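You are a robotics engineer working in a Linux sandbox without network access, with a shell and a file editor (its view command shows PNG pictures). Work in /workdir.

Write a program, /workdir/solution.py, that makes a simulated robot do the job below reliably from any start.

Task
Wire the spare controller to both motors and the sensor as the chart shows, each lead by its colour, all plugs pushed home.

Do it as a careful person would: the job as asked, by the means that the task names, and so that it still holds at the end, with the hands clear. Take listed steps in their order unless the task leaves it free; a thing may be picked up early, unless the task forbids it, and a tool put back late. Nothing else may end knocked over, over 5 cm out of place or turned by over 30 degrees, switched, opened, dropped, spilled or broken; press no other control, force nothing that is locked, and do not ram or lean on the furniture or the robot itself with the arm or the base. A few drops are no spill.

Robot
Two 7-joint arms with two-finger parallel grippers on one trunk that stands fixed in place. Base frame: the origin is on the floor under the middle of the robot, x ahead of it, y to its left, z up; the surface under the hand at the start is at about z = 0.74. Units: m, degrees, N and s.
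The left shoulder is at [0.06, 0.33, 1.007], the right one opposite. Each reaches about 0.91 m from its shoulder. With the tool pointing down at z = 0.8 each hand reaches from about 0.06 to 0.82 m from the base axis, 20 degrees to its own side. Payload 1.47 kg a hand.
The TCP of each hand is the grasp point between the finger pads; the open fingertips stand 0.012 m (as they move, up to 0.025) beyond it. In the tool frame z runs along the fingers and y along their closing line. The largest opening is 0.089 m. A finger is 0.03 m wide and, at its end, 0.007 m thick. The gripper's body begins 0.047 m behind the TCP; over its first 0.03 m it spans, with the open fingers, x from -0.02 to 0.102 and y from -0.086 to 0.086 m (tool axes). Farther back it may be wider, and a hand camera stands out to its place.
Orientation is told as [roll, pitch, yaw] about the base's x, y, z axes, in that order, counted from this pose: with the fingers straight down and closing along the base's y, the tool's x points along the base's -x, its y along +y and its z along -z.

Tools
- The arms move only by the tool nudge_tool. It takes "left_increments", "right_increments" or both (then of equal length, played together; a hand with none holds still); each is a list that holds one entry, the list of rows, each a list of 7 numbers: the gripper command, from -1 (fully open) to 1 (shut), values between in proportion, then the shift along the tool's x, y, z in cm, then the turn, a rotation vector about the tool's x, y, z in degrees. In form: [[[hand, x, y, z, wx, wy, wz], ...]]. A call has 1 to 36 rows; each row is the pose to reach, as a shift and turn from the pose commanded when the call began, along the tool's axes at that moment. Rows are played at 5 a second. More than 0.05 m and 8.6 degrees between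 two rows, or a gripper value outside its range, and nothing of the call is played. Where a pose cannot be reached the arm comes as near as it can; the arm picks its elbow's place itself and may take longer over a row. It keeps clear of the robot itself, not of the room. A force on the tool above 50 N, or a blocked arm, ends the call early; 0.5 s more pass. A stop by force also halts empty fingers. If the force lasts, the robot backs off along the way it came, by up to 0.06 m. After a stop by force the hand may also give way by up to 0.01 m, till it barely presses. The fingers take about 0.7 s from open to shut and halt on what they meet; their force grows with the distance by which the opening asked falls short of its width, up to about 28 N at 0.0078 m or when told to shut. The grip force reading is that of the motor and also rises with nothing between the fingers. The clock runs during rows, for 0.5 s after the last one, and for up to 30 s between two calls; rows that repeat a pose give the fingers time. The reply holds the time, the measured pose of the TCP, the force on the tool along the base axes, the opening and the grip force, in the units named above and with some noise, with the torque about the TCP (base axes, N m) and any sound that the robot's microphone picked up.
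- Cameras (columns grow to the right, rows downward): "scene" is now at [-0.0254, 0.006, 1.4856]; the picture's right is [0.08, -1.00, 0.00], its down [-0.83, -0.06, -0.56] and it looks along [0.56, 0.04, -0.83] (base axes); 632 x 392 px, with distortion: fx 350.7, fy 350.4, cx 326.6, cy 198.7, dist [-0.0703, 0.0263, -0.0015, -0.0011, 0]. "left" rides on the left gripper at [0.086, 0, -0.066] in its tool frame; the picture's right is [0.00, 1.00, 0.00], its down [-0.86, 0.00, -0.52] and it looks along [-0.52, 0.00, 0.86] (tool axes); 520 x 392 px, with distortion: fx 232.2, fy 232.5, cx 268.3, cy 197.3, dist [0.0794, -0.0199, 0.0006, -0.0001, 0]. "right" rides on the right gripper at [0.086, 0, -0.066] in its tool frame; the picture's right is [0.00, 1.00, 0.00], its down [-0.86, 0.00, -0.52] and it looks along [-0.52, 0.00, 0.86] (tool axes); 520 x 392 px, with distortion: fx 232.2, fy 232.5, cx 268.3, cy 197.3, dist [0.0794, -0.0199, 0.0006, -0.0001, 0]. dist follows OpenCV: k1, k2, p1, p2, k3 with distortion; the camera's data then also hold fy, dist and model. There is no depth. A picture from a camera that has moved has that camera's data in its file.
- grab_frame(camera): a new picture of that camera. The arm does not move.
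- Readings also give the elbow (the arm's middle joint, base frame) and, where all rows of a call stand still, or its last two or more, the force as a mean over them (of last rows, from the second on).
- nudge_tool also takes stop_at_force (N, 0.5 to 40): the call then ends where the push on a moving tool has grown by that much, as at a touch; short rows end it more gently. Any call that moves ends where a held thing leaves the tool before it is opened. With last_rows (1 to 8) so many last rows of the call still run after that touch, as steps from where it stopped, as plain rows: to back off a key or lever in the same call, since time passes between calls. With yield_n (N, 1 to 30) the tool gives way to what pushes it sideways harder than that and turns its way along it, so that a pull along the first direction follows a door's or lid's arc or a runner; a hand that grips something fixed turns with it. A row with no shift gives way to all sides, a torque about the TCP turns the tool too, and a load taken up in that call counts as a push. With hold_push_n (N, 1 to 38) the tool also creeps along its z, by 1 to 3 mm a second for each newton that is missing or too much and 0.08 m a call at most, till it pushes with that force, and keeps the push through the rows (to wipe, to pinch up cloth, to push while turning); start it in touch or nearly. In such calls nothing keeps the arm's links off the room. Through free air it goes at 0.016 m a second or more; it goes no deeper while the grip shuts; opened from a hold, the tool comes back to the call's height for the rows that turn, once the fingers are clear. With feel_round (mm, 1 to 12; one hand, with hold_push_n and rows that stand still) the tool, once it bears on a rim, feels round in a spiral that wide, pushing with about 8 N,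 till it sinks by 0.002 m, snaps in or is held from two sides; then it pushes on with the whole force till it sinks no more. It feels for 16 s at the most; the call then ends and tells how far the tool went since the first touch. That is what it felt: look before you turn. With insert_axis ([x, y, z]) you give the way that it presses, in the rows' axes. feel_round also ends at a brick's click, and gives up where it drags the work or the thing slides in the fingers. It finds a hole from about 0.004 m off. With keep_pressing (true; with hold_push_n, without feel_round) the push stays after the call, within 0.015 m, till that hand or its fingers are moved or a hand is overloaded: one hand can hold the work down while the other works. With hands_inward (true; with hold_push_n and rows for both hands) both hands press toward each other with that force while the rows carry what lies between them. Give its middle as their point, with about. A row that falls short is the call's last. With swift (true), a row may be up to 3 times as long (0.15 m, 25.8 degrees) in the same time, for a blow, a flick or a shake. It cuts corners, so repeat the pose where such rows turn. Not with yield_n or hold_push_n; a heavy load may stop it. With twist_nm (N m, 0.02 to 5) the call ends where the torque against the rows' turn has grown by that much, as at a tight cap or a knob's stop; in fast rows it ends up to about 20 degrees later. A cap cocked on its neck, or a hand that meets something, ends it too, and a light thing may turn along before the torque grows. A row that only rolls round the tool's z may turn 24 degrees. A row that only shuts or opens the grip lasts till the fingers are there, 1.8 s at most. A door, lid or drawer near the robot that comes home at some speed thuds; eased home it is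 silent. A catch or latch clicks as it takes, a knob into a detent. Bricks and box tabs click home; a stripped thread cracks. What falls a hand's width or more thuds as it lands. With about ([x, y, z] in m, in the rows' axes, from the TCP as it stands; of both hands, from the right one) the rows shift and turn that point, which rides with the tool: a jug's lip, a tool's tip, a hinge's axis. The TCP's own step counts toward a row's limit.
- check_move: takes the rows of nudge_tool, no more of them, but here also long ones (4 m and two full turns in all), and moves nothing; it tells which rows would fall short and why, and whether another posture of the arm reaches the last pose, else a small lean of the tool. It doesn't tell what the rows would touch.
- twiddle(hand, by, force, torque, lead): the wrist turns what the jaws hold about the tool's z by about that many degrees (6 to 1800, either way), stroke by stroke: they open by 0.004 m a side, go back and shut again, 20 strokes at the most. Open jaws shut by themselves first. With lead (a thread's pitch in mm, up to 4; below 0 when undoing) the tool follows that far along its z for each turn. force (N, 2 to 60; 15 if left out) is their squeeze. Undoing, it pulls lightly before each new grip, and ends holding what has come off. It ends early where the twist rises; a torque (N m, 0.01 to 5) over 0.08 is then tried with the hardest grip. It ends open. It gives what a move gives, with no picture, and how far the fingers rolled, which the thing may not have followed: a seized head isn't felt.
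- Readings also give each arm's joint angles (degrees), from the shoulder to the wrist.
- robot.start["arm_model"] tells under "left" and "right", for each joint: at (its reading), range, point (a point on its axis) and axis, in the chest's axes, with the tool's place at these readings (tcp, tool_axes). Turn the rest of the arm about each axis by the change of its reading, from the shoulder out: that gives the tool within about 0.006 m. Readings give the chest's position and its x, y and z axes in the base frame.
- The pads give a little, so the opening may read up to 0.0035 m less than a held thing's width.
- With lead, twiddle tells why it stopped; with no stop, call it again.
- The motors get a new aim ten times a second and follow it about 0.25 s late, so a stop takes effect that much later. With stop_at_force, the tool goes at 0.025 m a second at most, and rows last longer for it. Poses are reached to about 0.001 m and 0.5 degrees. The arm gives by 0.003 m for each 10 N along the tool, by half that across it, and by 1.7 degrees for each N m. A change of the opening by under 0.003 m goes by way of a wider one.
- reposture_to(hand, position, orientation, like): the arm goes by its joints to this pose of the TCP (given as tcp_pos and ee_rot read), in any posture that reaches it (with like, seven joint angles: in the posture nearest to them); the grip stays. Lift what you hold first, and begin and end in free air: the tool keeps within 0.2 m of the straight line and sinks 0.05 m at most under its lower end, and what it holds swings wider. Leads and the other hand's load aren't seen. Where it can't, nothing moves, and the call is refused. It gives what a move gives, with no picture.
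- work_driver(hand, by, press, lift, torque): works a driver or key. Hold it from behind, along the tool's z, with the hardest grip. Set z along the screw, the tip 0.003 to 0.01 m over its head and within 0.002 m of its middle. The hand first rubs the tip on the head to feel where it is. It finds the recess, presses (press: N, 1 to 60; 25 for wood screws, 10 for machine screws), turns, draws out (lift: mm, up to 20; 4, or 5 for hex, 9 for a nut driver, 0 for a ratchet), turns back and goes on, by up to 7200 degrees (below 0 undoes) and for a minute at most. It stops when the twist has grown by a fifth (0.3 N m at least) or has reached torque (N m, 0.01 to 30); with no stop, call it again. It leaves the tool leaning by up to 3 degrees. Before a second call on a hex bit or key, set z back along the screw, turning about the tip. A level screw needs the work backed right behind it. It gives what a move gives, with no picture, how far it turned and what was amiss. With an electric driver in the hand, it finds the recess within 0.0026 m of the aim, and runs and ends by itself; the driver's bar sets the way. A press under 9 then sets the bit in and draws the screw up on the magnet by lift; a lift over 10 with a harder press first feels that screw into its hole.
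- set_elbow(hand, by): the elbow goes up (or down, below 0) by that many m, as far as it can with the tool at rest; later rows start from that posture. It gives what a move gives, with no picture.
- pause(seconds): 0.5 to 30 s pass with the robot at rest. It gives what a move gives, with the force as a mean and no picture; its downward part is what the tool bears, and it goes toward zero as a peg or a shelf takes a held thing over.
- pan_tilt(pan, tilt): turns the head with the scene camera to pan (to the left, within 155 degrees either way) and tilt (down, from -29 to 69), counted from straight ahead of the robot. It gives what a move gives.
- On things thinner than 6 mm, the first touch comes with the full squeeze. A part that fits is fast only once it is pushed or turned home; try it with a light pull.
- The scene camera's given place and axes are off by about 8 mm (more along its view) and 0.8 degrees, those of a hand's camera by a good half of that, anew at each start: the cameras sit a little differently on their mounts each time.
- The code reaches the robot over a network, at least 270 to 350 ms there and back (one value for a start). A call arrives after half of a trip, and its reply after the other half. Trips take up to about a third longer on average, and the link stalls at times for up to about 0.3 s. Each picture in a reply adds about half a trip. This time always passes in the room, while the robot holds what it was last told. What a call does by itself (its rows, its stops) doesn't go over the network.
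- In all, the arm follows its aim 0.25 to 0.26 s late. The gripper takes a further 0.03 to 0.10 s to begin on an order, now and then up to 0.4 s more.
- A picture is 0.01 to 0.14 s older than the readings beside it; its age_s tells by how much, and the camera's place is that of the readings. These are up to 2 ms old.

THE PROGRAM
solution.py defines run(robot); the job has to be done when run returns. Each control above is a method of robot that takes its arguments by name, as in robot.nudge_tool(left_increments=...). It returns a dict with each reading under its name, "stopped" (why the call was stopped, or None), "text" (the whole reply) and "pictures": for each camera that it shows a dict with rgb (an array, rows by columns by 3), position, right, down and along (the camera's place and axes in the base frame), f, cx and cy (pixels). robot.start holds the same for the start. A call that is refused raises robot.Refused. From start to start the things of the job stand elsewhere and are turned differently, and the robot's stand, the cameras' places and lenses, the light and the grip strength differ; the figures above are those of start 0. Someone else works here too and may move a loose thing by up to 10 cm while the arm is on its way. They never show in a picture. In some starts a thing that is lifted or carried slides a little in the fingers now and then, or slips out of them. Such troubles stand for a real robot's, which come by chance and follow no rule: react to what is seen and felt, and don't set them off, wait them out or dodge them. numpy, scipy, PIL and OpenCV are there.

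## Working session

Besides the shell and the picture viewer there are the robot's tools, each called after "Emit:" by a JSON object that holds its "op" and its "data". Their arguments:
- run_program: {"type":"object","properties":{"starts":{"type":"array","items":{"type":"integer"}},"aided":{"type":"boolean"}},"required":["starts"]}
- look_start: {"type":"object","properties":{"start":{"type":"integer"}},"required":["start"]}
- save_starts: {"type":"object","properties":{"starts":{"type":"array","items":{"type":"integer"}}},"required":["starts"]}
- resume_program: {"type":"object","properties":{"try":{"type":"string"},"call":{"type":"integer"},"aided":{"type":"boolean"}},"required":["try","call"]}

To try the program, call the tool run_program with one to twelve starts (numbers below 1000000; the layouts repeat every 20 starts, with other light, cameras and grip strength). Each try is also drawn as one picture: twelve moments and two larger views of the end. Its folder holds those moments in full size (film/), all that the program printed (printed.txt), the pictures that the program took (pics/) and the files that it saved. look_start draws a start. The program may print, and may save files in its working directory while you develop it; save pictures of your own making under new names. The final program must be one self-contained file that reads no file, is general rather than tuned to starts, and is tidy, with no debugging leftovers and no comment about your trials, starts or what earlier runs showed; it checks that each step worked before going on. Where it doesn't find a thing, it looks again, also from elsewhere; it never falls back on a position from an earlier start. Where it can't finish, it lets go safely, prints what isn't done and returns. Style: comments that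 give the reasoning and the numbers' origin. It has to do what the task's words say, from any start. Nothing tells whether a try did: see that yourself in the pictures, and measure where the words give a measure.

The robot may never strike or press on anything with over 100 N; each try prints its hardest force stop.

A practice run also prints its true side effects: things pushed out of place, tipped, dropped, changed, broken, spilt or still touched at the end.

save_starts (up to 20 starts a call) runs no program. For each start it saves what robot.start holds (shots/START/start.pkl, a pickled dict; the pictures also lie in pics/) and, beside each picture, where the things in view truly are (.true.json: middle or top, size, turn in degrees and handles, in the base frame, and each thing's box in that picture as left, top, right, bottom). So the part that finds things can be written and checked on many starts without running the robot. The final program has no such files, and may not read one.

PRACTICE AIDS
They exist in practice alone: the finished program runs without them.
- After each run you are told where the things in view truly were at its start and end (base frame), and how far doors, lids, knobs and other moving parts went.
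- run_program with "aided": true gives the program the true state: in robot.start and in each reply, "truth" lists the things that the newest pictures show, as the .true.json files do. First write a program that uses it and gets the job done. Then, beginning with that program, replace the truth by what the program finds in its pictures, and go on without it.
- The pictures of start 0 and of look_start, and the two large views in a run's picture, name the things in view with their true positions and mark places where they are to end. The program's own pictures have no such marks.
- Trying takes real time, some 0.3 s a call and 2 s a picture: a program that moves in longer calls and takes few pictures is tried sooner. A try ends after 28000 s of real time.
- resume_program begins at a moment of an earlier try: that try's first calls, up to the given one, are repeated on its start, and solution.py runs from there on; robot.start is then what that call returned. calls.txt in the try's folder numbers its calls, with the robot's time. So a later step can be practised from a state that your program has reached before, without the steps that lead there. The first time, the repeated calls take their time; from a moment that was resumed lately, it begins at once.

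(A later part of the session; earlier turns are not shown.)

View /workdir/pics/a.png

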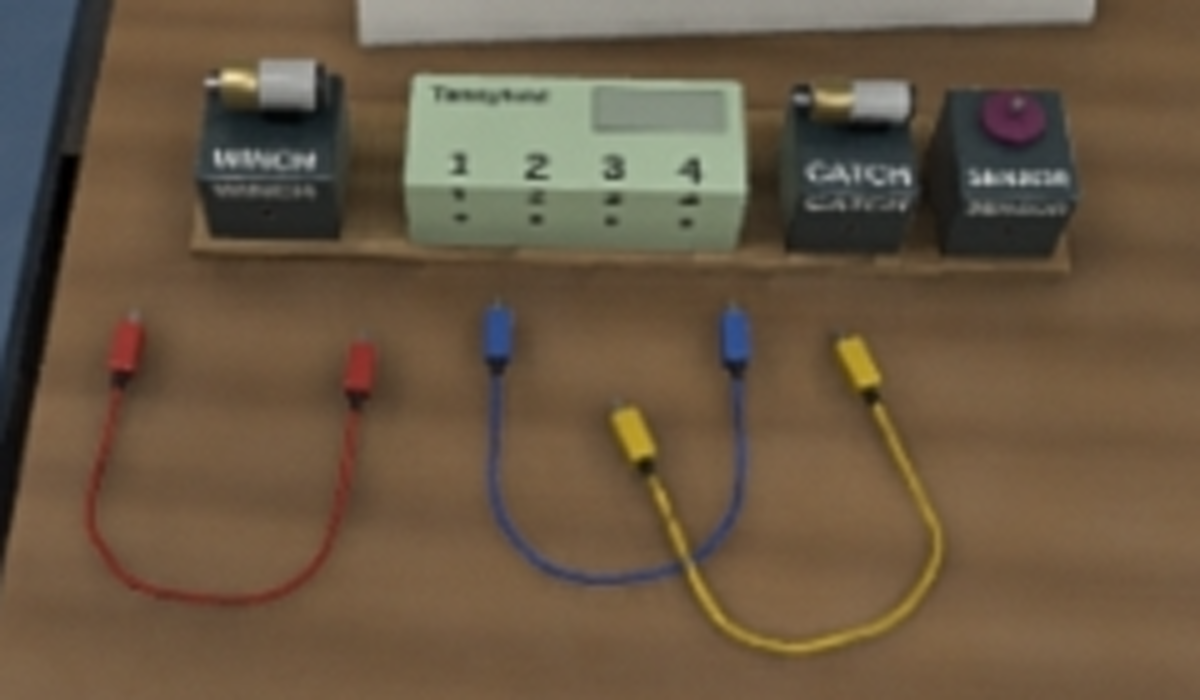

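```bash
mkdir -p /workdir/dev && cd /workdir && cat > dev/base.py <<'EOF'
import numpy as np, cv2, time, pickle
from scipy.spatial.transform import Rotation as Rot
R0=np.diag([-1.,1.,-1.])
def ori(yaw=0,pitch=0,roll=0):
    return Rot.from_euler('xyz',[roll,pitch,yaw],degrees=True).as_matrix()@R0
class Arm:
    def __init__(s,robot,side,st):
        s.r=robot; s.side=side; s.st=st; s.g=-1
    @property
    def p(s): return np.array(s.st['last'][s.side+'_tcp_pos'])
    @property
    def R(s):
        r=s.st['last'][s.side+'_ee_rot']; return ori(r[2],r[1],r[0])
    def rows(s,p,R,step=0.04,turn=7.5,g=None,hold=0):
        if g is not None: s.g=g
        d=s.R.T@(np.array(p)-s.p); w=Rot.from_matrix(s.R.T@R).as_rotvec(degrees=True)
        n=int(max(1,np.ceil(np.linalg.norm(d)/step),np.ceil(np.linalg.norm(w)/turn)))
        rows=[[float(s.g),*map(float,d*100*k/n),*map(float,w*k/n)] for k in range(1,n+1)]
        return rows+[rows[-1]]*hold
    def play(s,rows,**kw):
        t=time.time()
        o=s.r.nudge_tool(**{s.side+'_increments':[rows]},**kw); s.st['last']=o
        print(s.side,'t',o['time_s'],o[s.side+'_tcp_pos'],o[s.side+'_ee_rot'],'F',o[s.side+'_force'],'w',o[s.side+'_grip_width'],o[s.side+'_gripper_force'],'stop',o['stopped'],'real %.1f'%(time.time()-t))
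        return o
    def go(s,p,R=None,step=0.04,turn=7.5,g=None,hold=0,**kw):
        return s.play(s.rows(p,s.R if R is None else R,step,turn,g,hold),**kw)
    def look(s):
        o=s.r.grab_frame(camera=s.side)
        pic=o['pictures'][s.side]
        s.st.setdefault('pics',[]).append(dict(pic,side=s.side,tcp=s.p,R=s.R,truth=o.get('truth'),w=s.st['last'][s.side+'_grip_width']))
        return o
def gw(w): return 1-2*w/0.089
EOF
cat dev/base.py > solution.py; cat >> solution.py <<'EOF'
def run(robot):
    st={'last':robot.start}
    L=Arm(robot,'left',st); Rr=Arm(robot,'right',st)
    o=Rr.go([0.35,-0.42,1.05],ori())
    print(o['text']); print([k for k in o], list(o['pictures']))
    for p,R in [([0.50,0.0,0.95],ori()),([0.52,0.0,0.85],ori()),([0.53,0.0,0.80],ori()),([0.50,0.0,0.83],ori(0,-25)),([0.53,0.0,0.81],ori(0,-25)),
       ([0.53,0.15,0.81],ori(0,-25)),([0.53,0.15,0.80],ori(0,0)),([0.52,0.1,0.83],ori(-30,-15)),([0.52,-0.08,0.83],ori(30,-15)),([0.53,-0.15,0.81],ori(0,-25)),([0.53,-0.15,0.80],ori(0,0)),
       ([0.45,-0.118,0.80],ori(8,0)),([0.48,-0.118,0.785],ori(8,0)),([0.456,-0.098,0.785],ori(80,0))]:
        L.go(p,R,hold=1)
        t=time.time(); o=L.look(); print('look',time.time()-t)
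    print(o['text']); print([k for k in o])
    print(o.get('truth'))
    pickle.dump(st['pics'],open('pics.pkl','wb'))
EOF
```

```text
(no output)
```

Emit:
{"op": "run_program", "data": {"starts": [0], "aided": true}}

```text
start 0: the program ran to its end; ended at 35 s after 29 calls; force stops 0; side effects: none; picture: runs/003_start0/film.png
truly, at the start (base frame, m): yellow lead middle [0.378, -0.189, 0.743]; yellow plug middle [0.456, -0.118, 0.746], turned -82.0 degrees; yellow plug middle [0.472, -0.237, 0.746], turned -82.0 degrees; red lead middle [0.399, 0.129, 0.743]; red plug middle [0.455, 0.217, 0.746], turned -67.0 degrees; red plug middle [0.502, 0.107, 0.746], turned -67.0 degrees; blue lead middle [0.381, 0.0, 0.743]; blue plug middle [0.463, 0.066, 0.746], turned -86.0 degrees; blue plug middle [0.472, -0.053, 0.746], turned -86.0 degrees; wiring chart middle [0.81, -0.021, 0.873], turned -88.0 degrees; blue thumb nut middle [0.567, 0.435, 0.747], turned -90.0 degrees
truly, at the end (base frame, m): yellow lead middle [0.378, -0.189, 0.743]; yellow plug middle [0.456, -0.118, 0.746], turned -82.0 degrees; yellow plug middle [0.472, -0.237, 0.746], turned -82.0 degrees; red lead middle [0.399, 0.129, 0.743]; red plug middle [0.455, 0.217, 0.746], turned -67.0 degrees; red plug middle [0.502, 0.107, 0.746], turned -67.0 degrees; blue lead middle [0.381, 0.0, 0.743]; blue plug middle [0.463, 0.066, 0.746], turned -86.0 degrees; blue plug middle [0.472, -0.053, 0.746], turned -86.0 degrees; wiring chart middle [0.81, -0.021, 0.873], turned -88.0 degrees
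9.0 [0.5205, 0.1015, 0.8273] [0.2, -14.9, -29.8] F [0.4, -0.1, -0.2] w 0.0889 0.0 stop None real 1.2
look 1.023207426071167
left t 22.1 [0.5189, -0.0797, 0.8315] [-0.2, -14.9, 29.9] F [-0.2, -0.3, -0.7] w 0.0889 0.1 stop None real 1.3
look 0.797976016998291
left t 24.7 [0.531, -0.1502, 0.8109] [0.0, -24.8, 0.2] F [0.2, 0.1, -0.4] w 0.0889 0.1 stop None real 1.2
look 0.8206448554992676
left t 27.0 [0.5293, -0.1515, 0.7984] [0.3, -0.1, 0.0] F [0.3, -0.8, -0.7] w 0.0889 0.0 stop None real 1.1
look 0.6417877674102783
left t 29.1 [0.4513, -0.1158, 0.8014] [-0.2, 0.1, 7.7] F [0.5, -0.2, 0.0] w 0.0889 0.0 stop None real 0.7
look 0.5769333839416504
left t 30.8 [0.4802, -0.1174, 0.7827] [0.1, 0.0, 8.1] F [-0.2, 0.0, 0.2] w 0.0889 0.1 stop None real 0.8
look 0.8544766902923584
left t 34.3 [0.4552, -0.1002, 0.7867] [-0.1, 0.0, 80.1] F [0.0, 0.8, 0.4] w 0.0889 0.1 stop None real 1.6
look 0.7024030685424805
taken
['stopped', 'text', 'taken', 'truth', 'pictures']
[{'name': 'yellow lead', 'centre': [0.378, -0.189, 0.743], 'corners': [[0.344, -0.145, 0.742], [0.362, -0.241, 0.742], [0.451, -0.239, 0.746], [0.435, -0.12, 0.746]], 'top_z': 0.746}, {'name': 'yellow plug', 'centre': [0.456, -0.118, 0.746], 'size': [0.013, 0.013, 0.046], 'yaw': -82.0, 'tilt': 90, 'foot_top_z': [0.74, 0.753]}, {'name': 'yellow plug', 'centre': [0.472, -0.237, 0.746], 'size': [0.013, 0.013, 0.046], 'yaw': -82.0, 'tilt': 90, 'foot_top_z': [0.74, 0.753]}, {'name': 'red lead', 'centre': [0.399, 0.129, 0.743], 'corners': [[0.355, 0.156, 0.742], [0.392, 0.074, 0.742], [0.482, 0.099, 0.746], [0.436, 0.209, 0.746]], 'top_z': 0.746}, {'name': 'red plug', 'centre': [0.455, 0.217, 0.746], 'size': [0.013, 0.013, 0.046], 'yaw': -67.0, 'tilt': 90, 'foot_top_z': [0.74, 0.753]}, {'name': 'red plug', 'centre': [0.502, 0.107,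 0.746], 'size': [0.013, 0.013, 0.046], 'yaw': -67.0, 'tilt': 90, 'foot_top_z': [0.74, 0.753]}, {'name': 'blue lead', 'centre': [0.381, 0.0, 0.743], 'corners': [[0.348, 0.04, 0.742], [0.357, -0.044, 0.742], [0.451, -0.055, 0.746], [0.442, 0.065, 0.746]], 'top_z': 0.746}, {'name': 'blue plug', 'centre': [0.463, 0.066, 0.746], 'size': [0.013, 0.013, 0.046], 'yaw': -86.0, 'tilt': 90, 'foot_top_z': [0.74, 0.753]}, {'name': 'blue plug', 'centre': [0.472, -0.053, 0.746], 'size': [0.013, 0.013, 0.046], 'yaw': -86.0, 'tilt': 90, 'foot_top_z': [0.74, 0.753]}, {'name': 'wiring chart', 'centre': [0.81, -0.021, 0.873], 'size': [0.42, 0.193, 0.265], 'yaw': -88.0, 'tilt': 0, 'foot_top_z': [0.74, 1.005]}]
```

```bash
cd /workdir && ls runs/003_start0 runs/003_start0/pics; head -50 runs/003_start0/printed.txt; cat runs/003_start0/calls.txt | head; cat > dev/mont.py <<'EOF'
import cv2,numpy as np
def mont(ims,cols,path,s=1.0,rot=True,labels=None):
    out=[]
    for i,im in enumerate(ims):
        im=np.ascontiguousarray(im[::-1,::-1,::-1] if rot else im[:,:,::-1])
        if s!=1: im=cv2.resize(im,None,fx=s,fy=s,interpolation=cv2.INTER_CUBIC if s>1 else cv2.INTER_AREA)
        cv2.putText(im,str(labels[i] if labels else i),(4,18),0,0.6,(0,0,255),2); out.append(im)
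    while len(out)%cols: out.append(np.zeros_like(out[0]))
    cv2.imwrite(path,np.vstack([np.hstack(out[i:i+cols]) for i in range(0,len(out),cols)]))
EOF
cd dev; python3 -c "
from mont import *; import pickle
P=pickle.load(open('../runs/003_start0/pics.pkl','rb'))
mont([p['rgb'] for p in P[1:13]],4,'../pics/a.png',0.95)"
```

```text
runs/003_start0:
calls.txt
film
film.png
pics
pics.pkl
printed.txt
solution.py

runs/003_start0/pics:
000_left.json
000_left.png
000_right.json
000_right.png
000_scene.json
000_scene.png
003_left.json
003_left.png
006_left.json
006_left.png
008_left.json
008_left.png
010_left.json
010_left.png
013_left.json
013_left.png
015_left.json
015_left.png
017_left.json
017_left.png
020_left.json
020_left.png
022_left.json
022_left.png
025_left.json
025_left.png
027_left.json
027_left.png
029_left.json
029_left.png
032_left.json
032_left.png
034_left.json
034_left.png
right t 1.9 [0.348, -0.4196, 1.0491] [0.1, -0.2, 0.1] F [0.4, 0.5, 0.7] w 0.0889 0.1 stop None real 0.8
time_s: 1.9
left_tcp_pos: [0.4465, 0.1219, 1.0302]
left_ee_rot: [0.0, 0.0, 0.0]
left_force: [-0.3, 0.6, 0.0]
left_torque: [-0.01, 0.02, 0.0]
left_grip_width: 0.0889
left_gripper_force: 0.1
left_joint angles: [41.9, -7.9, -12.7, 114.9, -1.8, 72.8, -150.1]
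left_elbow: [0.0768, 0.3313, 1.308]
right_tcp_pos: [0.348, -0.4196, 1.0491]
right_ee_rot: [0.1, -0.2, 0.1]
right_force: [0.4, 0.5, 0.7]
right_torque: [-0.05, 0.0, 0.01]
right_grip_width: 0.0889
right_gripper_force: 0.1
right_joint angles: [56.8, -61.0, -43.8, 131.3, -37.7, 98.7, -155.0]
right_elbow: [-0.0394, -0.5502, 1.1841]
right joints allow a turn about the tool's z of: [360.0, -60.0]
chest position: [0.0001, 0.0001, 1.0069]
chest axes: [[1.0, -0.0001, -0.0001], [0.0001, 1.0, -0.0001], [0.0001, 0.0001, 1.0]]
head pan, tilt: [4.4, 56.0]
['stopped', 'text', 'time_s', 'left_tcp_pos', 'left_ee_rot', 'left_force', 'left_torque', 'left_grip_width', 'left_gripper_force', 'left_joint angles', 'left_elbow', 'right_tcp_pos', 'right_ee_rot', 'right_force', 'right_torque', 'right_grip_width', 'right_gripper_force', 'right_joint angles', 'right_elbow', "right joints allow a turn about the tool's z of", 'chest position', 'chest axes', 'head pan, tilt', 'truth', 'pictures'] []
left t 3.9 [0.5017, -0.0003, 0.9507] [0.0, 0.0, 0.0] F [0.5, 0.2, 0.8] w 0.0889 0.1 stop None real 0.9
look 0.7875494956970215
left t 6.0 [0.5181, -0.0006, 0.8496] [0.0, 0.0, 0.0] F [-0.1, 0.2, 0.6] w 0.0889 0.0 stop None real 0.7
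look 0.9216933250427246
left t 7.9 [0.531, 0.0007, 0.7996] [0.0, 0.0, 0.0] F [-0.3, 0.0, 0.1] w 0.0889 0.1 stop None real 0.6
look 0.5740890502929688
left t 10.2 [0.4984, -0.0006, 0.828] [-0.1, -25.1, 0.0] F [0.8, 0.3, -0.2] w 0.0889 0.1 stop None real 0.7
look 0.7230041027069092
left t 11.9 [0.533, 0.0004, 0.8105] [0.0, -25.0, 0.0] F [0.4, 0.5, 0.0] w 0.0889 0.0 stop None real 0.8
look 0.8578109741210938
left t 14.2 [0.5264, 0.1512, 0.8121] [-0.1, -25.1, 0.0] F [0.1, -0.5, 0.5] w 0.0889 0.1 stop None real 0.8
look 0.6032240390777588
left t 16.5 [0.5307, 0.1479, 0.8005] [0.0, 0.2, -0.1] F [0.6, -1.0, -0.9] w 0.0889 0.1 stop None real 0.7
look 0.6149144172668457
left t 19.0 [0.5205, 0.1015, 0.8273] [0.2, -14.9, -29.8] F [0.4, -0.1, -0.2] w 0.0889 0.0 stop None real 1.2
look 1.023207426071167
left t 22.1 [0.5189, -0.0797, 0.8315] [-0.2, -14.9, 29.9] F [-0.2, -0.3, -0.7] w 0.0889 0.1 stop None real 1.3
look 0.797976016998291
left t 24.7 [0.531, -0.1502, 0.8109] [0.0, -24.8, 0.2] F [0.2, 0.1, -0.4] w 0.0889 0.1 stop None real 1.2
look 0.8206448554992676
left t 27.0 [0.5293, -0.1515, 0.7984] [0.3, -0.1, 0.0] F [0.3, -0.8, -0.7] w 0.0889 0.0 stop None real 1.1
look 0.6417877674102783
left t 29.1 [0.4513, -0.1158, 0.8014] [-0.2, 0.1, 7.7] F [0.5, -0.2, 0.0] w 0.0889 0.0 stop None real 0.7
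look 0.5769333839416504
left t 30.8 [0.4802, -0.1174, 0.7827] [0.1, 0.0, 8.1] F [-0.2, 0.0, 0.2] w 0.0889 0.1 stop None real 0.8
look 0.8544766902923584
left t 34.3 [0.4552, -0.1002, 0.7867] [-0.1, 0.0, 80.1] F [0.0, 0.8, 0.4] w 0.0889 0.1 stop None real 1.6
1 1.9 s nudge_tool
2 3.9 s nudge_tool
3 4.2 s grab_frame
4 6.0 s nudge_tool
5 6.3 s grab_frame
6 7.9 s nudge_tool
7 8.2 s grab_frame
8 10.2 s nudge_tool
9 10.5 s grab_frame
10 11.9 s nudge_tool
```

View /workdir/pics/a.png

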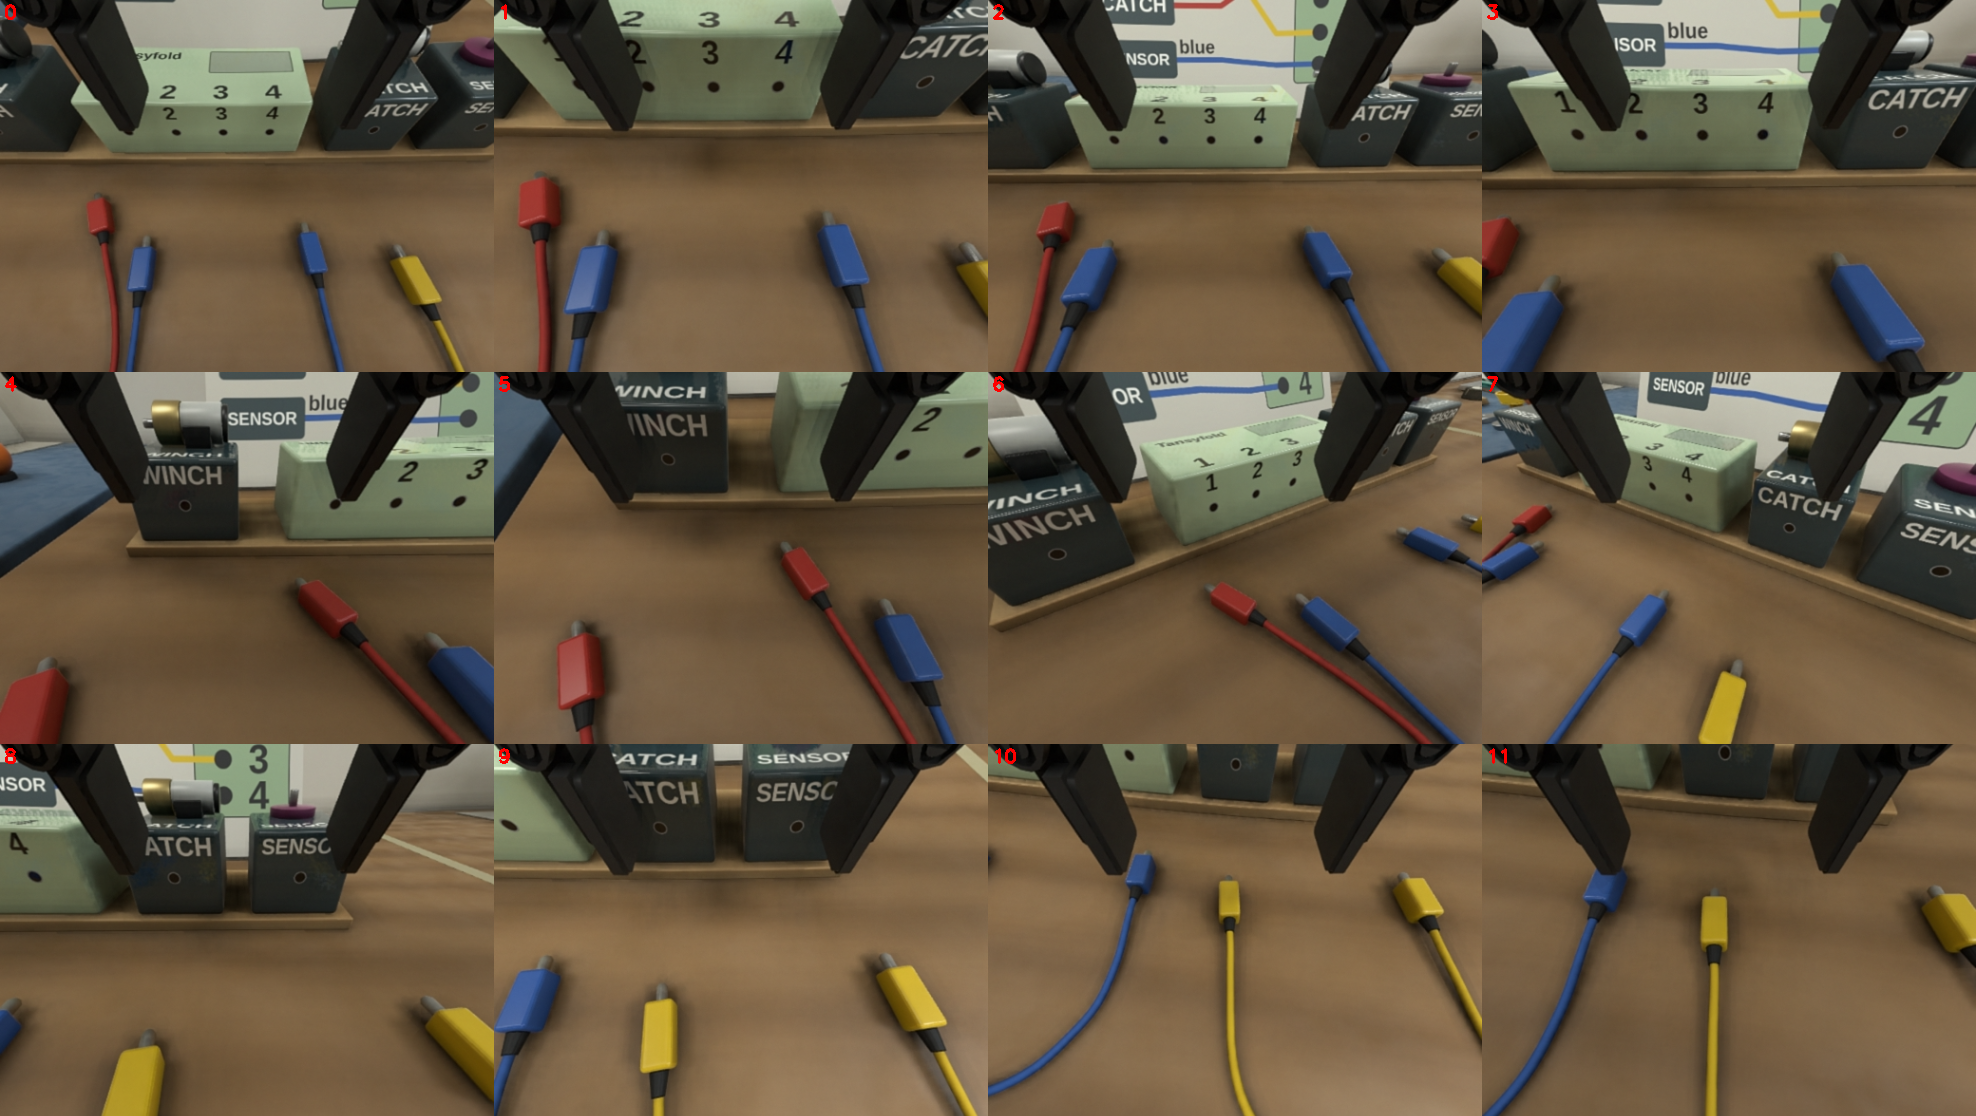

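```bash
cd /workdir/dev; cp ../runs/003_start0/pics.pkl e0.pkl; python3 -c "
from mont import *; import pickle
P=pickle.load(open('e0.pkl','rb'))
def crop(i,x,y,w=110,h=90):
    im=P[i]['rgb'][::-1,::-1]; return im[y:y+h,x:x+w]
mont([crop(4,200,90),crop(4,390,90),crop(9,150,90),crop(2,60,240),crop(12,190,150),crop(7,210,200)],3,'../pics/a.png',5,rot=False)
mont([P[0]['rgb'],P[13]['rgb']],2,'../pics/b.png',1.8)
"
```

```text
(no output)
```

View /workdir/pics/a.png

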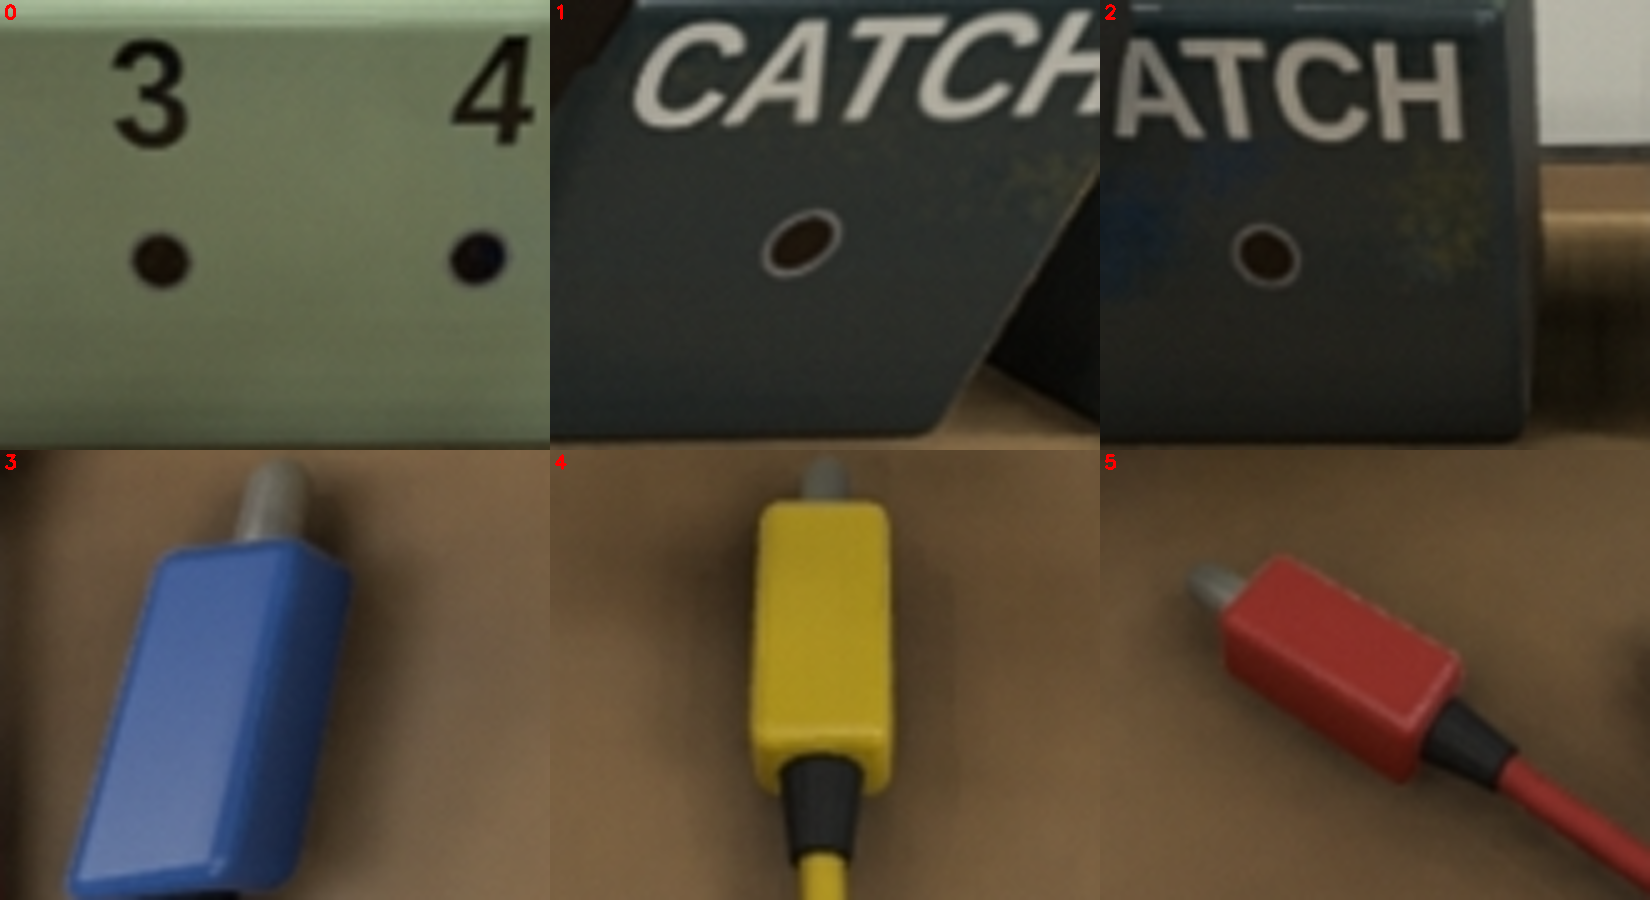

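View /workdir/pics/b.png

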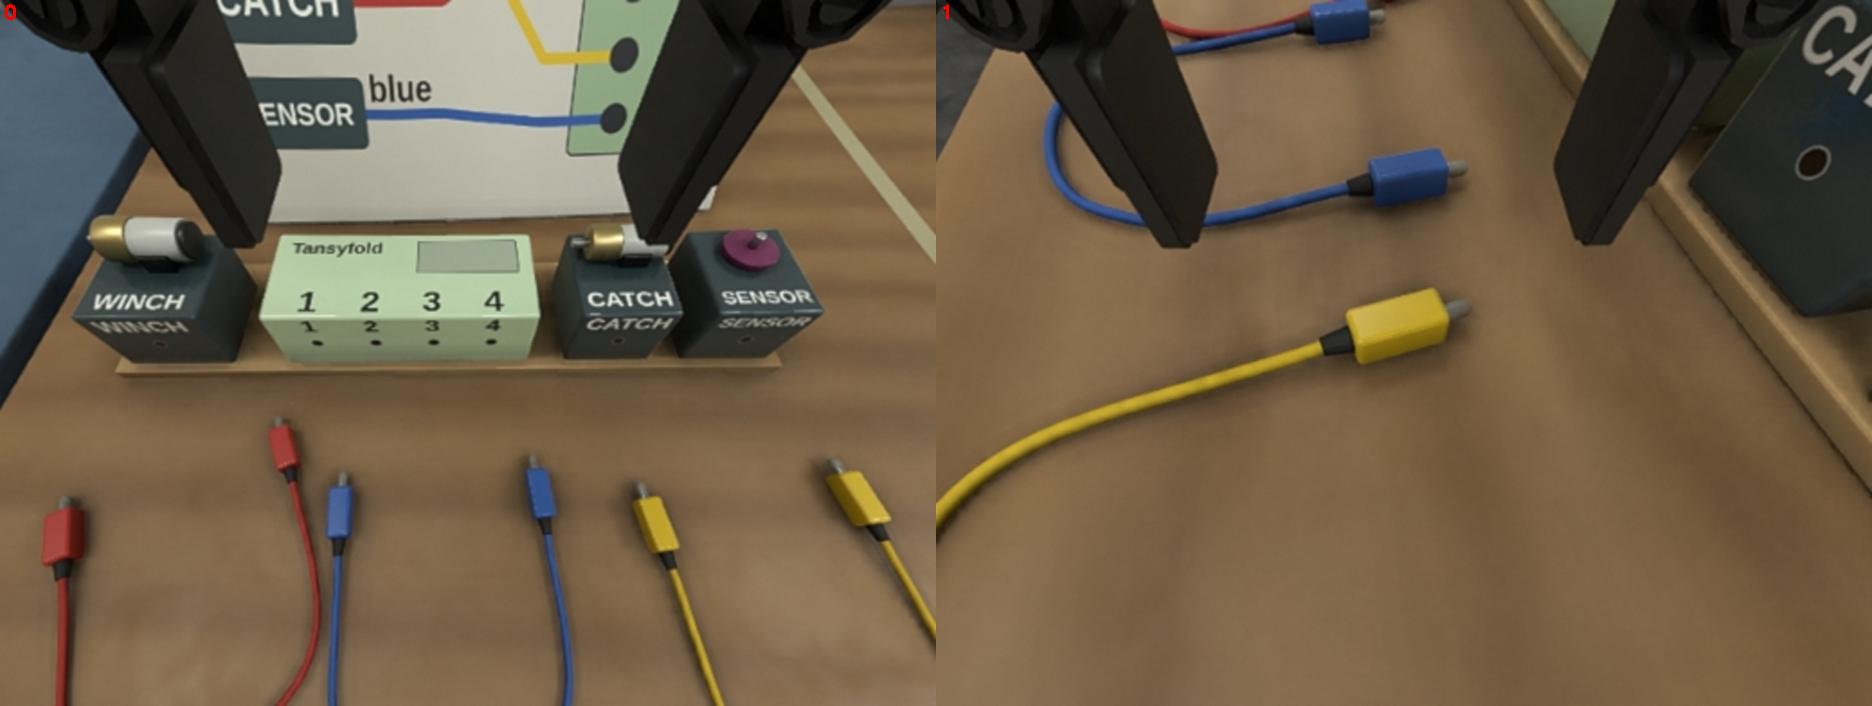

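```bash
cd /workdir/dev; cat > cam.py <<'EOF'
import numpy as np, cv2
from scipy.spatial.transform import Rotation as Rot
class Cam:
    def __init__(s,pic,he=np.zeros(6)):
        s.pic=pic
        R=np.array([pic['right'],pic['down'],pic['along']],float).T
        u,_,v=np.linalg.svd(R); R=u@v
        s.p=np.array(pic['position'],float)+R@he[:3]; s.R=R@Rot.from_rotvec(he[3:]).as_matrix()
        s.f=np.array([pic['f'],pic.get('fy',pic['f'])]); s.c=np.array([pic['cx'],pic['cy']]); s.d=np.array(pic.get('dist',np.zeros(5)),float)
    def proj(s,X):
        q=(np.asarray(X,float)-s.p)@s.R; x=q[...,0]/q[...,2]; y=q[...,1]/q[...,2]
        k1,k2,p1,p2,k3=s.d; r=x*x+y*y; k=1+r*(k1+r*(k2+r*k3))
        return np.stack([x*k+2*p1*x*y+p2*(r+2*x*x),y*k+p1*(r+2*y*y)+2*p2*x*y],-1)*s.f+s.c
    def ray(s,uv):
        K=np.array([[s.f[0],0,s.c[0]],[0,s.f[1],s.c[1]],[0,0,1]])
        n=cv2.undistortPoints(np.asarray(uv,float).reshape(-1,1,2),K,s.d).reshape(-1,2)
        d=np.c_[n,np.ones(len(n))]@s.R.T
        return d/np.linalg.norm(d,axis=1,keepdims=True)
def tri(cs,uvs):
    A=np.zeros((3,3));b=np.zeros(3)
    for c,uv in zip(cs,uvs):
        d=c.ray(uv)[0]; M=np.eye(3)-np.outer(d,d); A+=M; b+=M@c.p
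    return np.linalg.solve(A,b)
EOF
cat > t1.py <<'EOF'
from cam import *; from mont import *; import pickle
from scipy.optimize import least_squares
np.set_printoptions(precision=4,suppress=True,linewidth=150)
P=pickle.load(open('e0.pkl','rb'))
def m(i,x,y): # montage coords
    k=i-1; return i,(519-(x-494*(k%4))/.95,391-(y-372*(k//4))/.95)
pts={'W':[m(5,185,505),m(6,668,459),m(7,1057,553)],'1':[m(3,1114,139),m(4,1578,134),m(7,1214,507)],'2':[m(3,1163,140),m(7,1256,494),m(6,902,454)],'3':[m(3,1211,140),m(7,1293,482),m(8,1652,486)],
'4':[m(3,1258,140),m(8,1689,497),m(9,34,876)],'C':[m(3,1364,137),m(8,1789,527),m(9,174,877)],'S':[m(8,1940,571),m(9,300,877),m(10,797,826)]}
X=np.array([tri([Cam(P[i]) for i,_ in v],[u for _,u in v]) for v in pts.values()]); print(X)
he=np.zeros(6)
for it in range(3):
    u=X[0]-X[-1]; u/=np.linalg.norm(u); 
    obs=[];tiles=[]
    g=np.arange(-40,41)*0.0002
    rr=np.hypot(*np.meshgrid(g[15:-15],g[15:-15]))
    for i,p in enumerate(P):
        c=Cam(p,he)
        for j in range(7):
            G=X[j]-g[None,:,None]*u-g[:,None,None]*np.array([0,0,1.])
            uv=c.proj(G).astype(np.float32)
            if uv.min()<0 or uv[...,0].max()>519 or uv[...,1].max()>391 or ((X[j]-c.p)@c.R[:,2])/np.linalg.norm(X[j]-c.p)<0.55: continue
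            t=cv2.remap(p['rgb'],uv[...,0],uv[...,1],cv2.INTER_CUBIC)
            T=np.where(rr<0.0029,0,np.where(rr<0.0037,1,1 if 1<=j<=4 else 0.4)).astype(np.float32); T=cv2.GaussianBlur(T,(0,0),2.5)
            r=cv2.matchTemplate(t.astype(np.float32).mean(2),T,cv2.TM_CCOEFF_NORMED); _,mx,_,l=cv2.minMaxLoc(cv2.resize(r,None,fx=5,fy=5,interpolation=cv2.INTER_CUBIC))
            o=((np.array(l)-2)/5-15)*0.0002
            if mx>0.75: obs.append((i,j,c.proj(X[j]-o[0]*u-o[1]*np.array([0,0,1.])))); tiles.append(t)
    def res(v):
        cs=[Cam(p,v[:6]) for p in P]; Y=v[6:].reshape(-1,3)
        return np.concatenate([cs[i].proj(Y[j])-uv for i,j,uv in obs]+[v[:3]/0.005*0.2,v[3:6]/0.01*0.2])
    s=least_squares(res,np.r_[he,X.ravel()],loss='soft_l1',f_scale=0.3,x_scale=0.001); he=s.x[:6]; X=s.x[6:].reshape(-1,3)
    print(len(obs),'rms',np.sqrt(np.mean(s.fun[:-6]**2)),'he mm',he[:3]*1000,np.degrees(he[3:]))
print(np.sqrt(np.diag(np.linalg.inv(s.jac.T@s.jac)))[:9]*0.2*1000)
print(X); print((X-X[1:5].mean(0))@u); print((X-X[1:5].mean(0))@np.cross(u,[0,0,1]))
for i in range(len(P)): print(i,[ (j,s.fun[2*k:2*k+2].round(2).tolist()) for k,(ii,j,_) in enumerate(obs) if ii==i])
mont([np.clip(t*1.8,0,255).astype(np.uint8) for t in tiles],12,'../pics/a.png',1.5,rot=False)
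np.savez('e0cal.npz',he=he,X=X)
for p in P: print(p['R'].T@(p['position']-p['tcp']), p['R'].T@p['along'],p['R'].T@p['right'])
EOF
python3 t1.py
```

```text
[[ 0.5638  0.1876  0.7797]
 [ 0.5602  0.0889  0.7813]
 [ 0.5618  0.051   0.781 ]
 [ 0.5607  0.0128  0.7811]
 [ 0.5601 -0.0252  0.7812]
 [ 0.5615 -0.1084  0.7815]
 [ 0.5642 -0.1895  0.7802]]
46 rms 0.1892941758467361 he mm [ 0.6172 -2.673   3.6352] [ 0.0431 -0.3214  0.3648]
49 rms 0.18471154873731874 he mm [ 0.7977 -2.7801  3.6722] [ 0.044  -0.354   0.3759]
49 rms 0.18783846739105178 he mm [ 0.7789 -2.7863  3.6816] [ 0.0477 -0.3507  0.3724]
[0.1739 0.1888 0.1489 0.5262 0.5651 0.4054 0.2101 0.1473 0.2254]
[[ 0.561   0.1863  0.7769]
 [ 0.5614  0.0885  0.7767]
 [ 0.5613  0.0504  0.7769]
 [ 0.5614  0.0124  0.7769]
 [ 0.5614 -0.0257  0.7769]
 [ 0.5614 -0.1086  0.7771]
 [ 0.5613 -0.1886  0.7771]]
[ 0.1549  0.0571  0.019  -0.019  -0.0571 -0.14   -0.22  ]
[-0.0002  0.0001 -0.0001  0.     -0.     -0.0001 -0.0002]
0 [(0, [-0.28, 0.01]), (1, [-0.09, 0.06]), (2, [-0.06, 0.06]), (3, [0.05, 0.11]), (4, [0.06, 0.06]), (5, [0.11, 0.04]), (6, [0.1, -0.06])]
1 [(2, [-0.34, 0.08]), (3, [-0.13, -0.03]), (4, [-0.08, -0.06]), (5, [0.08, -0.03])]
2 [(2, [0.28, 0.15]), (3, [-0.02, 0.14]), (4, [0.07, 0.07]), (5, [-0.08, 0.28])]
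3 [(1, [0.46, 0.1]), (2, [0.4, 0.12]), (3, [0.19, 0.11]), (4, [0.1, 0.1]), (5, [-0.12, 0.16])]
4 [(1, [-0.16, -0.54]), (2, [-0.23, -0.43]), (3, [-0.05, -0.37]), (4, [-0.14, -0.45]), (5, [0.04, -0.4])]
5 [(0, [0.12, 0.14]), (1, [-0.13, 0.36]), (2, [-0.03, 0.14]), (3, [-0.07, 0.07])]
6 [(0, [-0.24, -0.19]), (2, [0.03, -0.19])]
7 [(0, [0.21, 0.09]), (1, [0.12, -0.1]), (2, [-0.06, -0.02]), (3, [0.08, -0.06]), (5, [-0.1, 0.04]), (6, [-0.02, -0.25])]
8 [(0, [0.05, -0.1]), (3, [0.06, -0.06]), (4, [0.08, -0.06]), (5, [0.31, 0.31]), (6, [-0.09, 0.34])]
9 [(4, [-0.03, 0.21]), (5, [0.17, 0.2]), (6, [0.05, 0.16])]
10 [(5, [-0.28, -0.18]), (6, [-0.09, -0.42])]
11 [(5, [0.1, -0.1])]
12 []
13 [(5, [-0.05, -0.2])]
[ 0.0864  0.0014 -0.0657] [-0.515   0.0003  0.8572] [-0.0002  1.     -0.0005]
[ 0.0864  0.001  -0.066 ] [-0.5148  0.0008  0.8574] [-0.0002  1.     -0.0009]
[ 0.0863  0.0008 -0.0658] [-0.5145  0.0007  0.8575] [-0.0001  1.     -0.0008]
[ 0.0862  0.001  -0.0659] [-0.5142  0.0005  0.8577] [-0.001   1.     -0.0011]
[ 0.0865  0.001  -0.0662] [-0.5157 -0.0005  0.8568] [-0.0008  1.      0.0002]
[ 0.0864  0.0005 -0.0659] [-0.5138  0.0006  0.8579] [-0.0007  1.     -0.0012]
[ 0.0863  0.0009 -0.0655] [-0.5149  0.0008  0.8572] [-0.0006  1.     -0.0013]
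[ 0.0864 -0.0001 -0.0659] [-0.5146 -0.0013  0.8573] [-0.0008  1.      0.0009]
[ 0.086   0.0008 -0.0656] [-0.5162  0.0003  0.8565] [-0.0017  1.     -0.0015]
[ 0.0865  0.0009 -0.0658] [-0.5152 -0.0003  0.8571] [-0.0004  1.      0.0001]
[ 0.0862  0.0011 -0.0662] [-0.5153 -0.0005  0.857 ] [-0.0007  1.      0.0001]
[ 0.0863  0.0008 -0.0659] [-0.5149 -0.0006  0.8572] [-0.0014  0.9999 -0.0001]
[ 0.0865  0.0012 -0.0658] [-0.5158 -0.0005  0.8567] [-0.0018  1.     -0.0006]
[ 0.0854  0.0001 -0.066 ] [-0.5171  0.0019  0.8559] [-0.0021  1.     -0.0033]
```

```bash
cd /workdir/dev; cat > t2.py <<'EOF'
from cam import *; from mont import *; import pickle
from scipy.optimize import least_squares
from scipy import ndimage as ndi
np.set_printoptions(precision=4,suppress=True,linewidth=150)
P=pickle.load(open('e0.pkl','rb')); he=np.load('e0cal.npz')['he']
# orthographic views of the planes z=top and z=axis
tiles=[]
for (x,y,yaw),idx in [((0.456,-0.118,8),[13,11,10]),((0.463,0.066,4),[2,1,7])]:
  a=np.radians(yaw); ax=np.array([np.cos(a),np.sin(a),0]); ay=np.array([-np.sin(a),np.cos(a),0])
  for i in idx:
    for z in (0.753,0.7465):
        gx=np.arange(-400,301)*1e-4; gy=np.arange(-110,111)*1e-4
        G=np.array([x,y,z])+gx[None,:,None]*ax-gy[:,None,None]*ay
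        uv=Cam(P[i],he).proj(G).astype(np.float32)
        t=cv2.remap(P[i]['rgb'],uv[...,0],uv[...,1],cv2.INTER_CUBIC)
        t=np.clip(t*1.4,0,255).astype(np.uint8)
        t[::4,::50]=255; t[10::50,::4]=255; t[:,400]=0
        tiles.append(t)
mont(tiles,2,'../pics/a.png',1,rot=False)
EOF
python3 t2.py
```

```text
(no output)
```

View /workdir/pics/a.png

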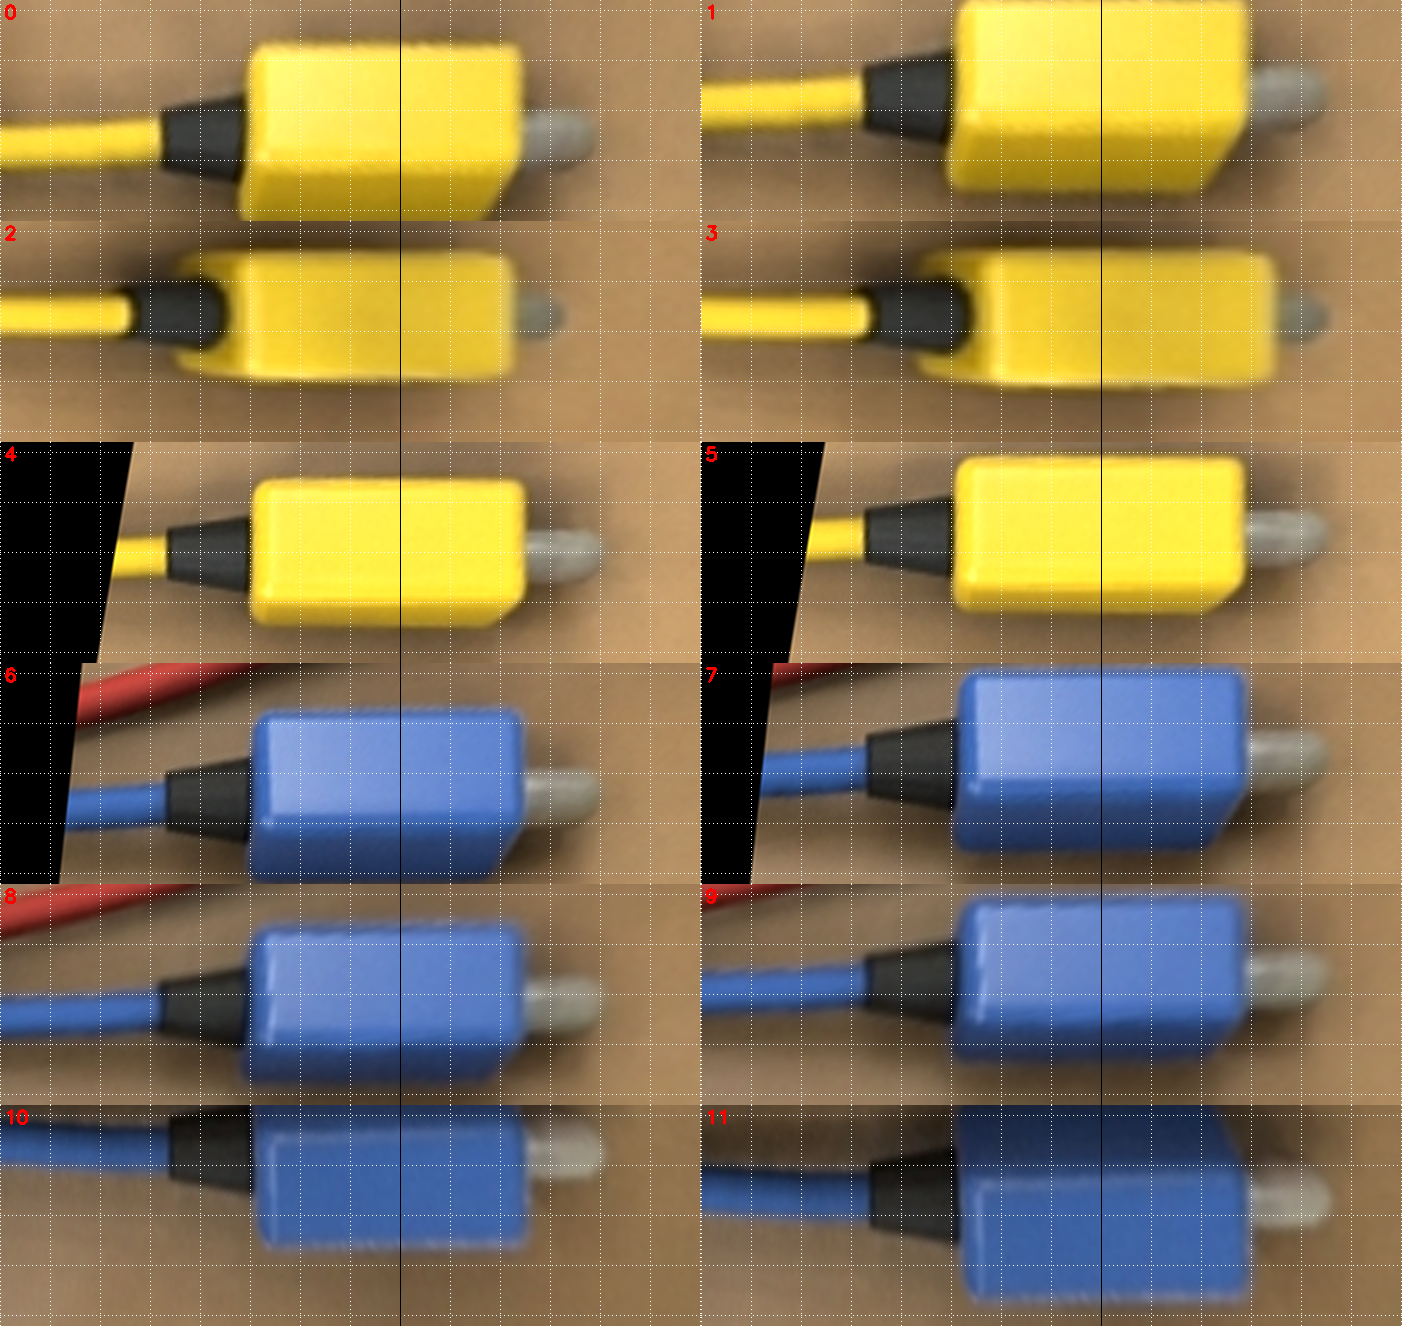

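```bash
cd /workdir && cat dev/base.py > solution.py; cat >> solution.py <<'EOF'
def plugs(o):
    return ' '.join(f"{t['name'][0]}{t['centre']}/{t['yaw']+90:.0f}/{t['tilt']}" for t in o['truth'] if 'plug' in t['name'])
def run(robot):
    st={'last':robot.start}
    L=Arm(robot,'left',st); Rr=Arm(robot,'right',st)
    def scene():
        o=robot.grab_frame(camera='scene'); st['pics'].append(dict(o['pictures']['scene'],side='scene')); print(plugs(o))
    try:
        Rr.go([0.35,-0.42,1.05],ori())
        for w in (0.013,0.025,0.04):
            L.go([0.42,0.005,0.775],ori(),g=gw(w),hold=3)
            o=L.go([0.42,0.005,0.755],ori(),step=0.001,stop_at_force=3); print(o['text'][:200])
            L.look()
        a=np.radians(4); ax=np.array([np.cos(a),np.sin(a),0])
        c=np.array([0.463,0.066,0.7465])-0.006*ax
        L.go([0.42,0.005,0.80],ori(),g=gw(0.028))
        L.go(c+[0,0,0.05],ori(4),hold=2); L.go(c+[0,0,0.05],ori(4),hold=1); print(plugs(L.look()))
        L.go(c+[0,0,0.020],ori(4),step=0.01,hold=2); L.look()
        L.go(L.p,g=1,hold=2); print(plugs(L.look()))
        L.go(L.p+[0,0,0.035],step=0.01,hold=2); print(plugs(L.look())); scene()
        S=np.array([0.5614,-0.0257,0.777])
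        pre=S+[-0.019-0.010-0.006,0,0.020]
        L.go(pre,ori(0),step=0.015,hold=2);L.go(pre,ori(0),hold=2); print(plugs(L.look())); scene()
        Rr.go([0.50,-0.25,0.90],ori(60,-15)); Rr.go([0.50,-0.16,0.83],ori(75,-25),hold=2); Rr.look()
        for k in range(10):
            o=L.play([[1,-0.2,0,0,0,0,0]]*4); print([ (k,v) for k,v in o.items() if 'sound' in k or 'mean' in k or k=='left_torque'], plugs(o))
            if k in (3,5,7,9): L.look(); Rr.look()
            if o['left_force'][0]<-20: break
        print(o['text'])
        L.go(L.p,g=gw(0.025),hold=2); print(plugs(L.look()))
        L.go(L.p+[0,0,0.05],hold=2); print(plugs(L.look())); Rr.look(); scene()
    finally:
        pickle.dump(st['pics'],open('pics.pkl','wb'))
EOF
```

```text
(no output)
```

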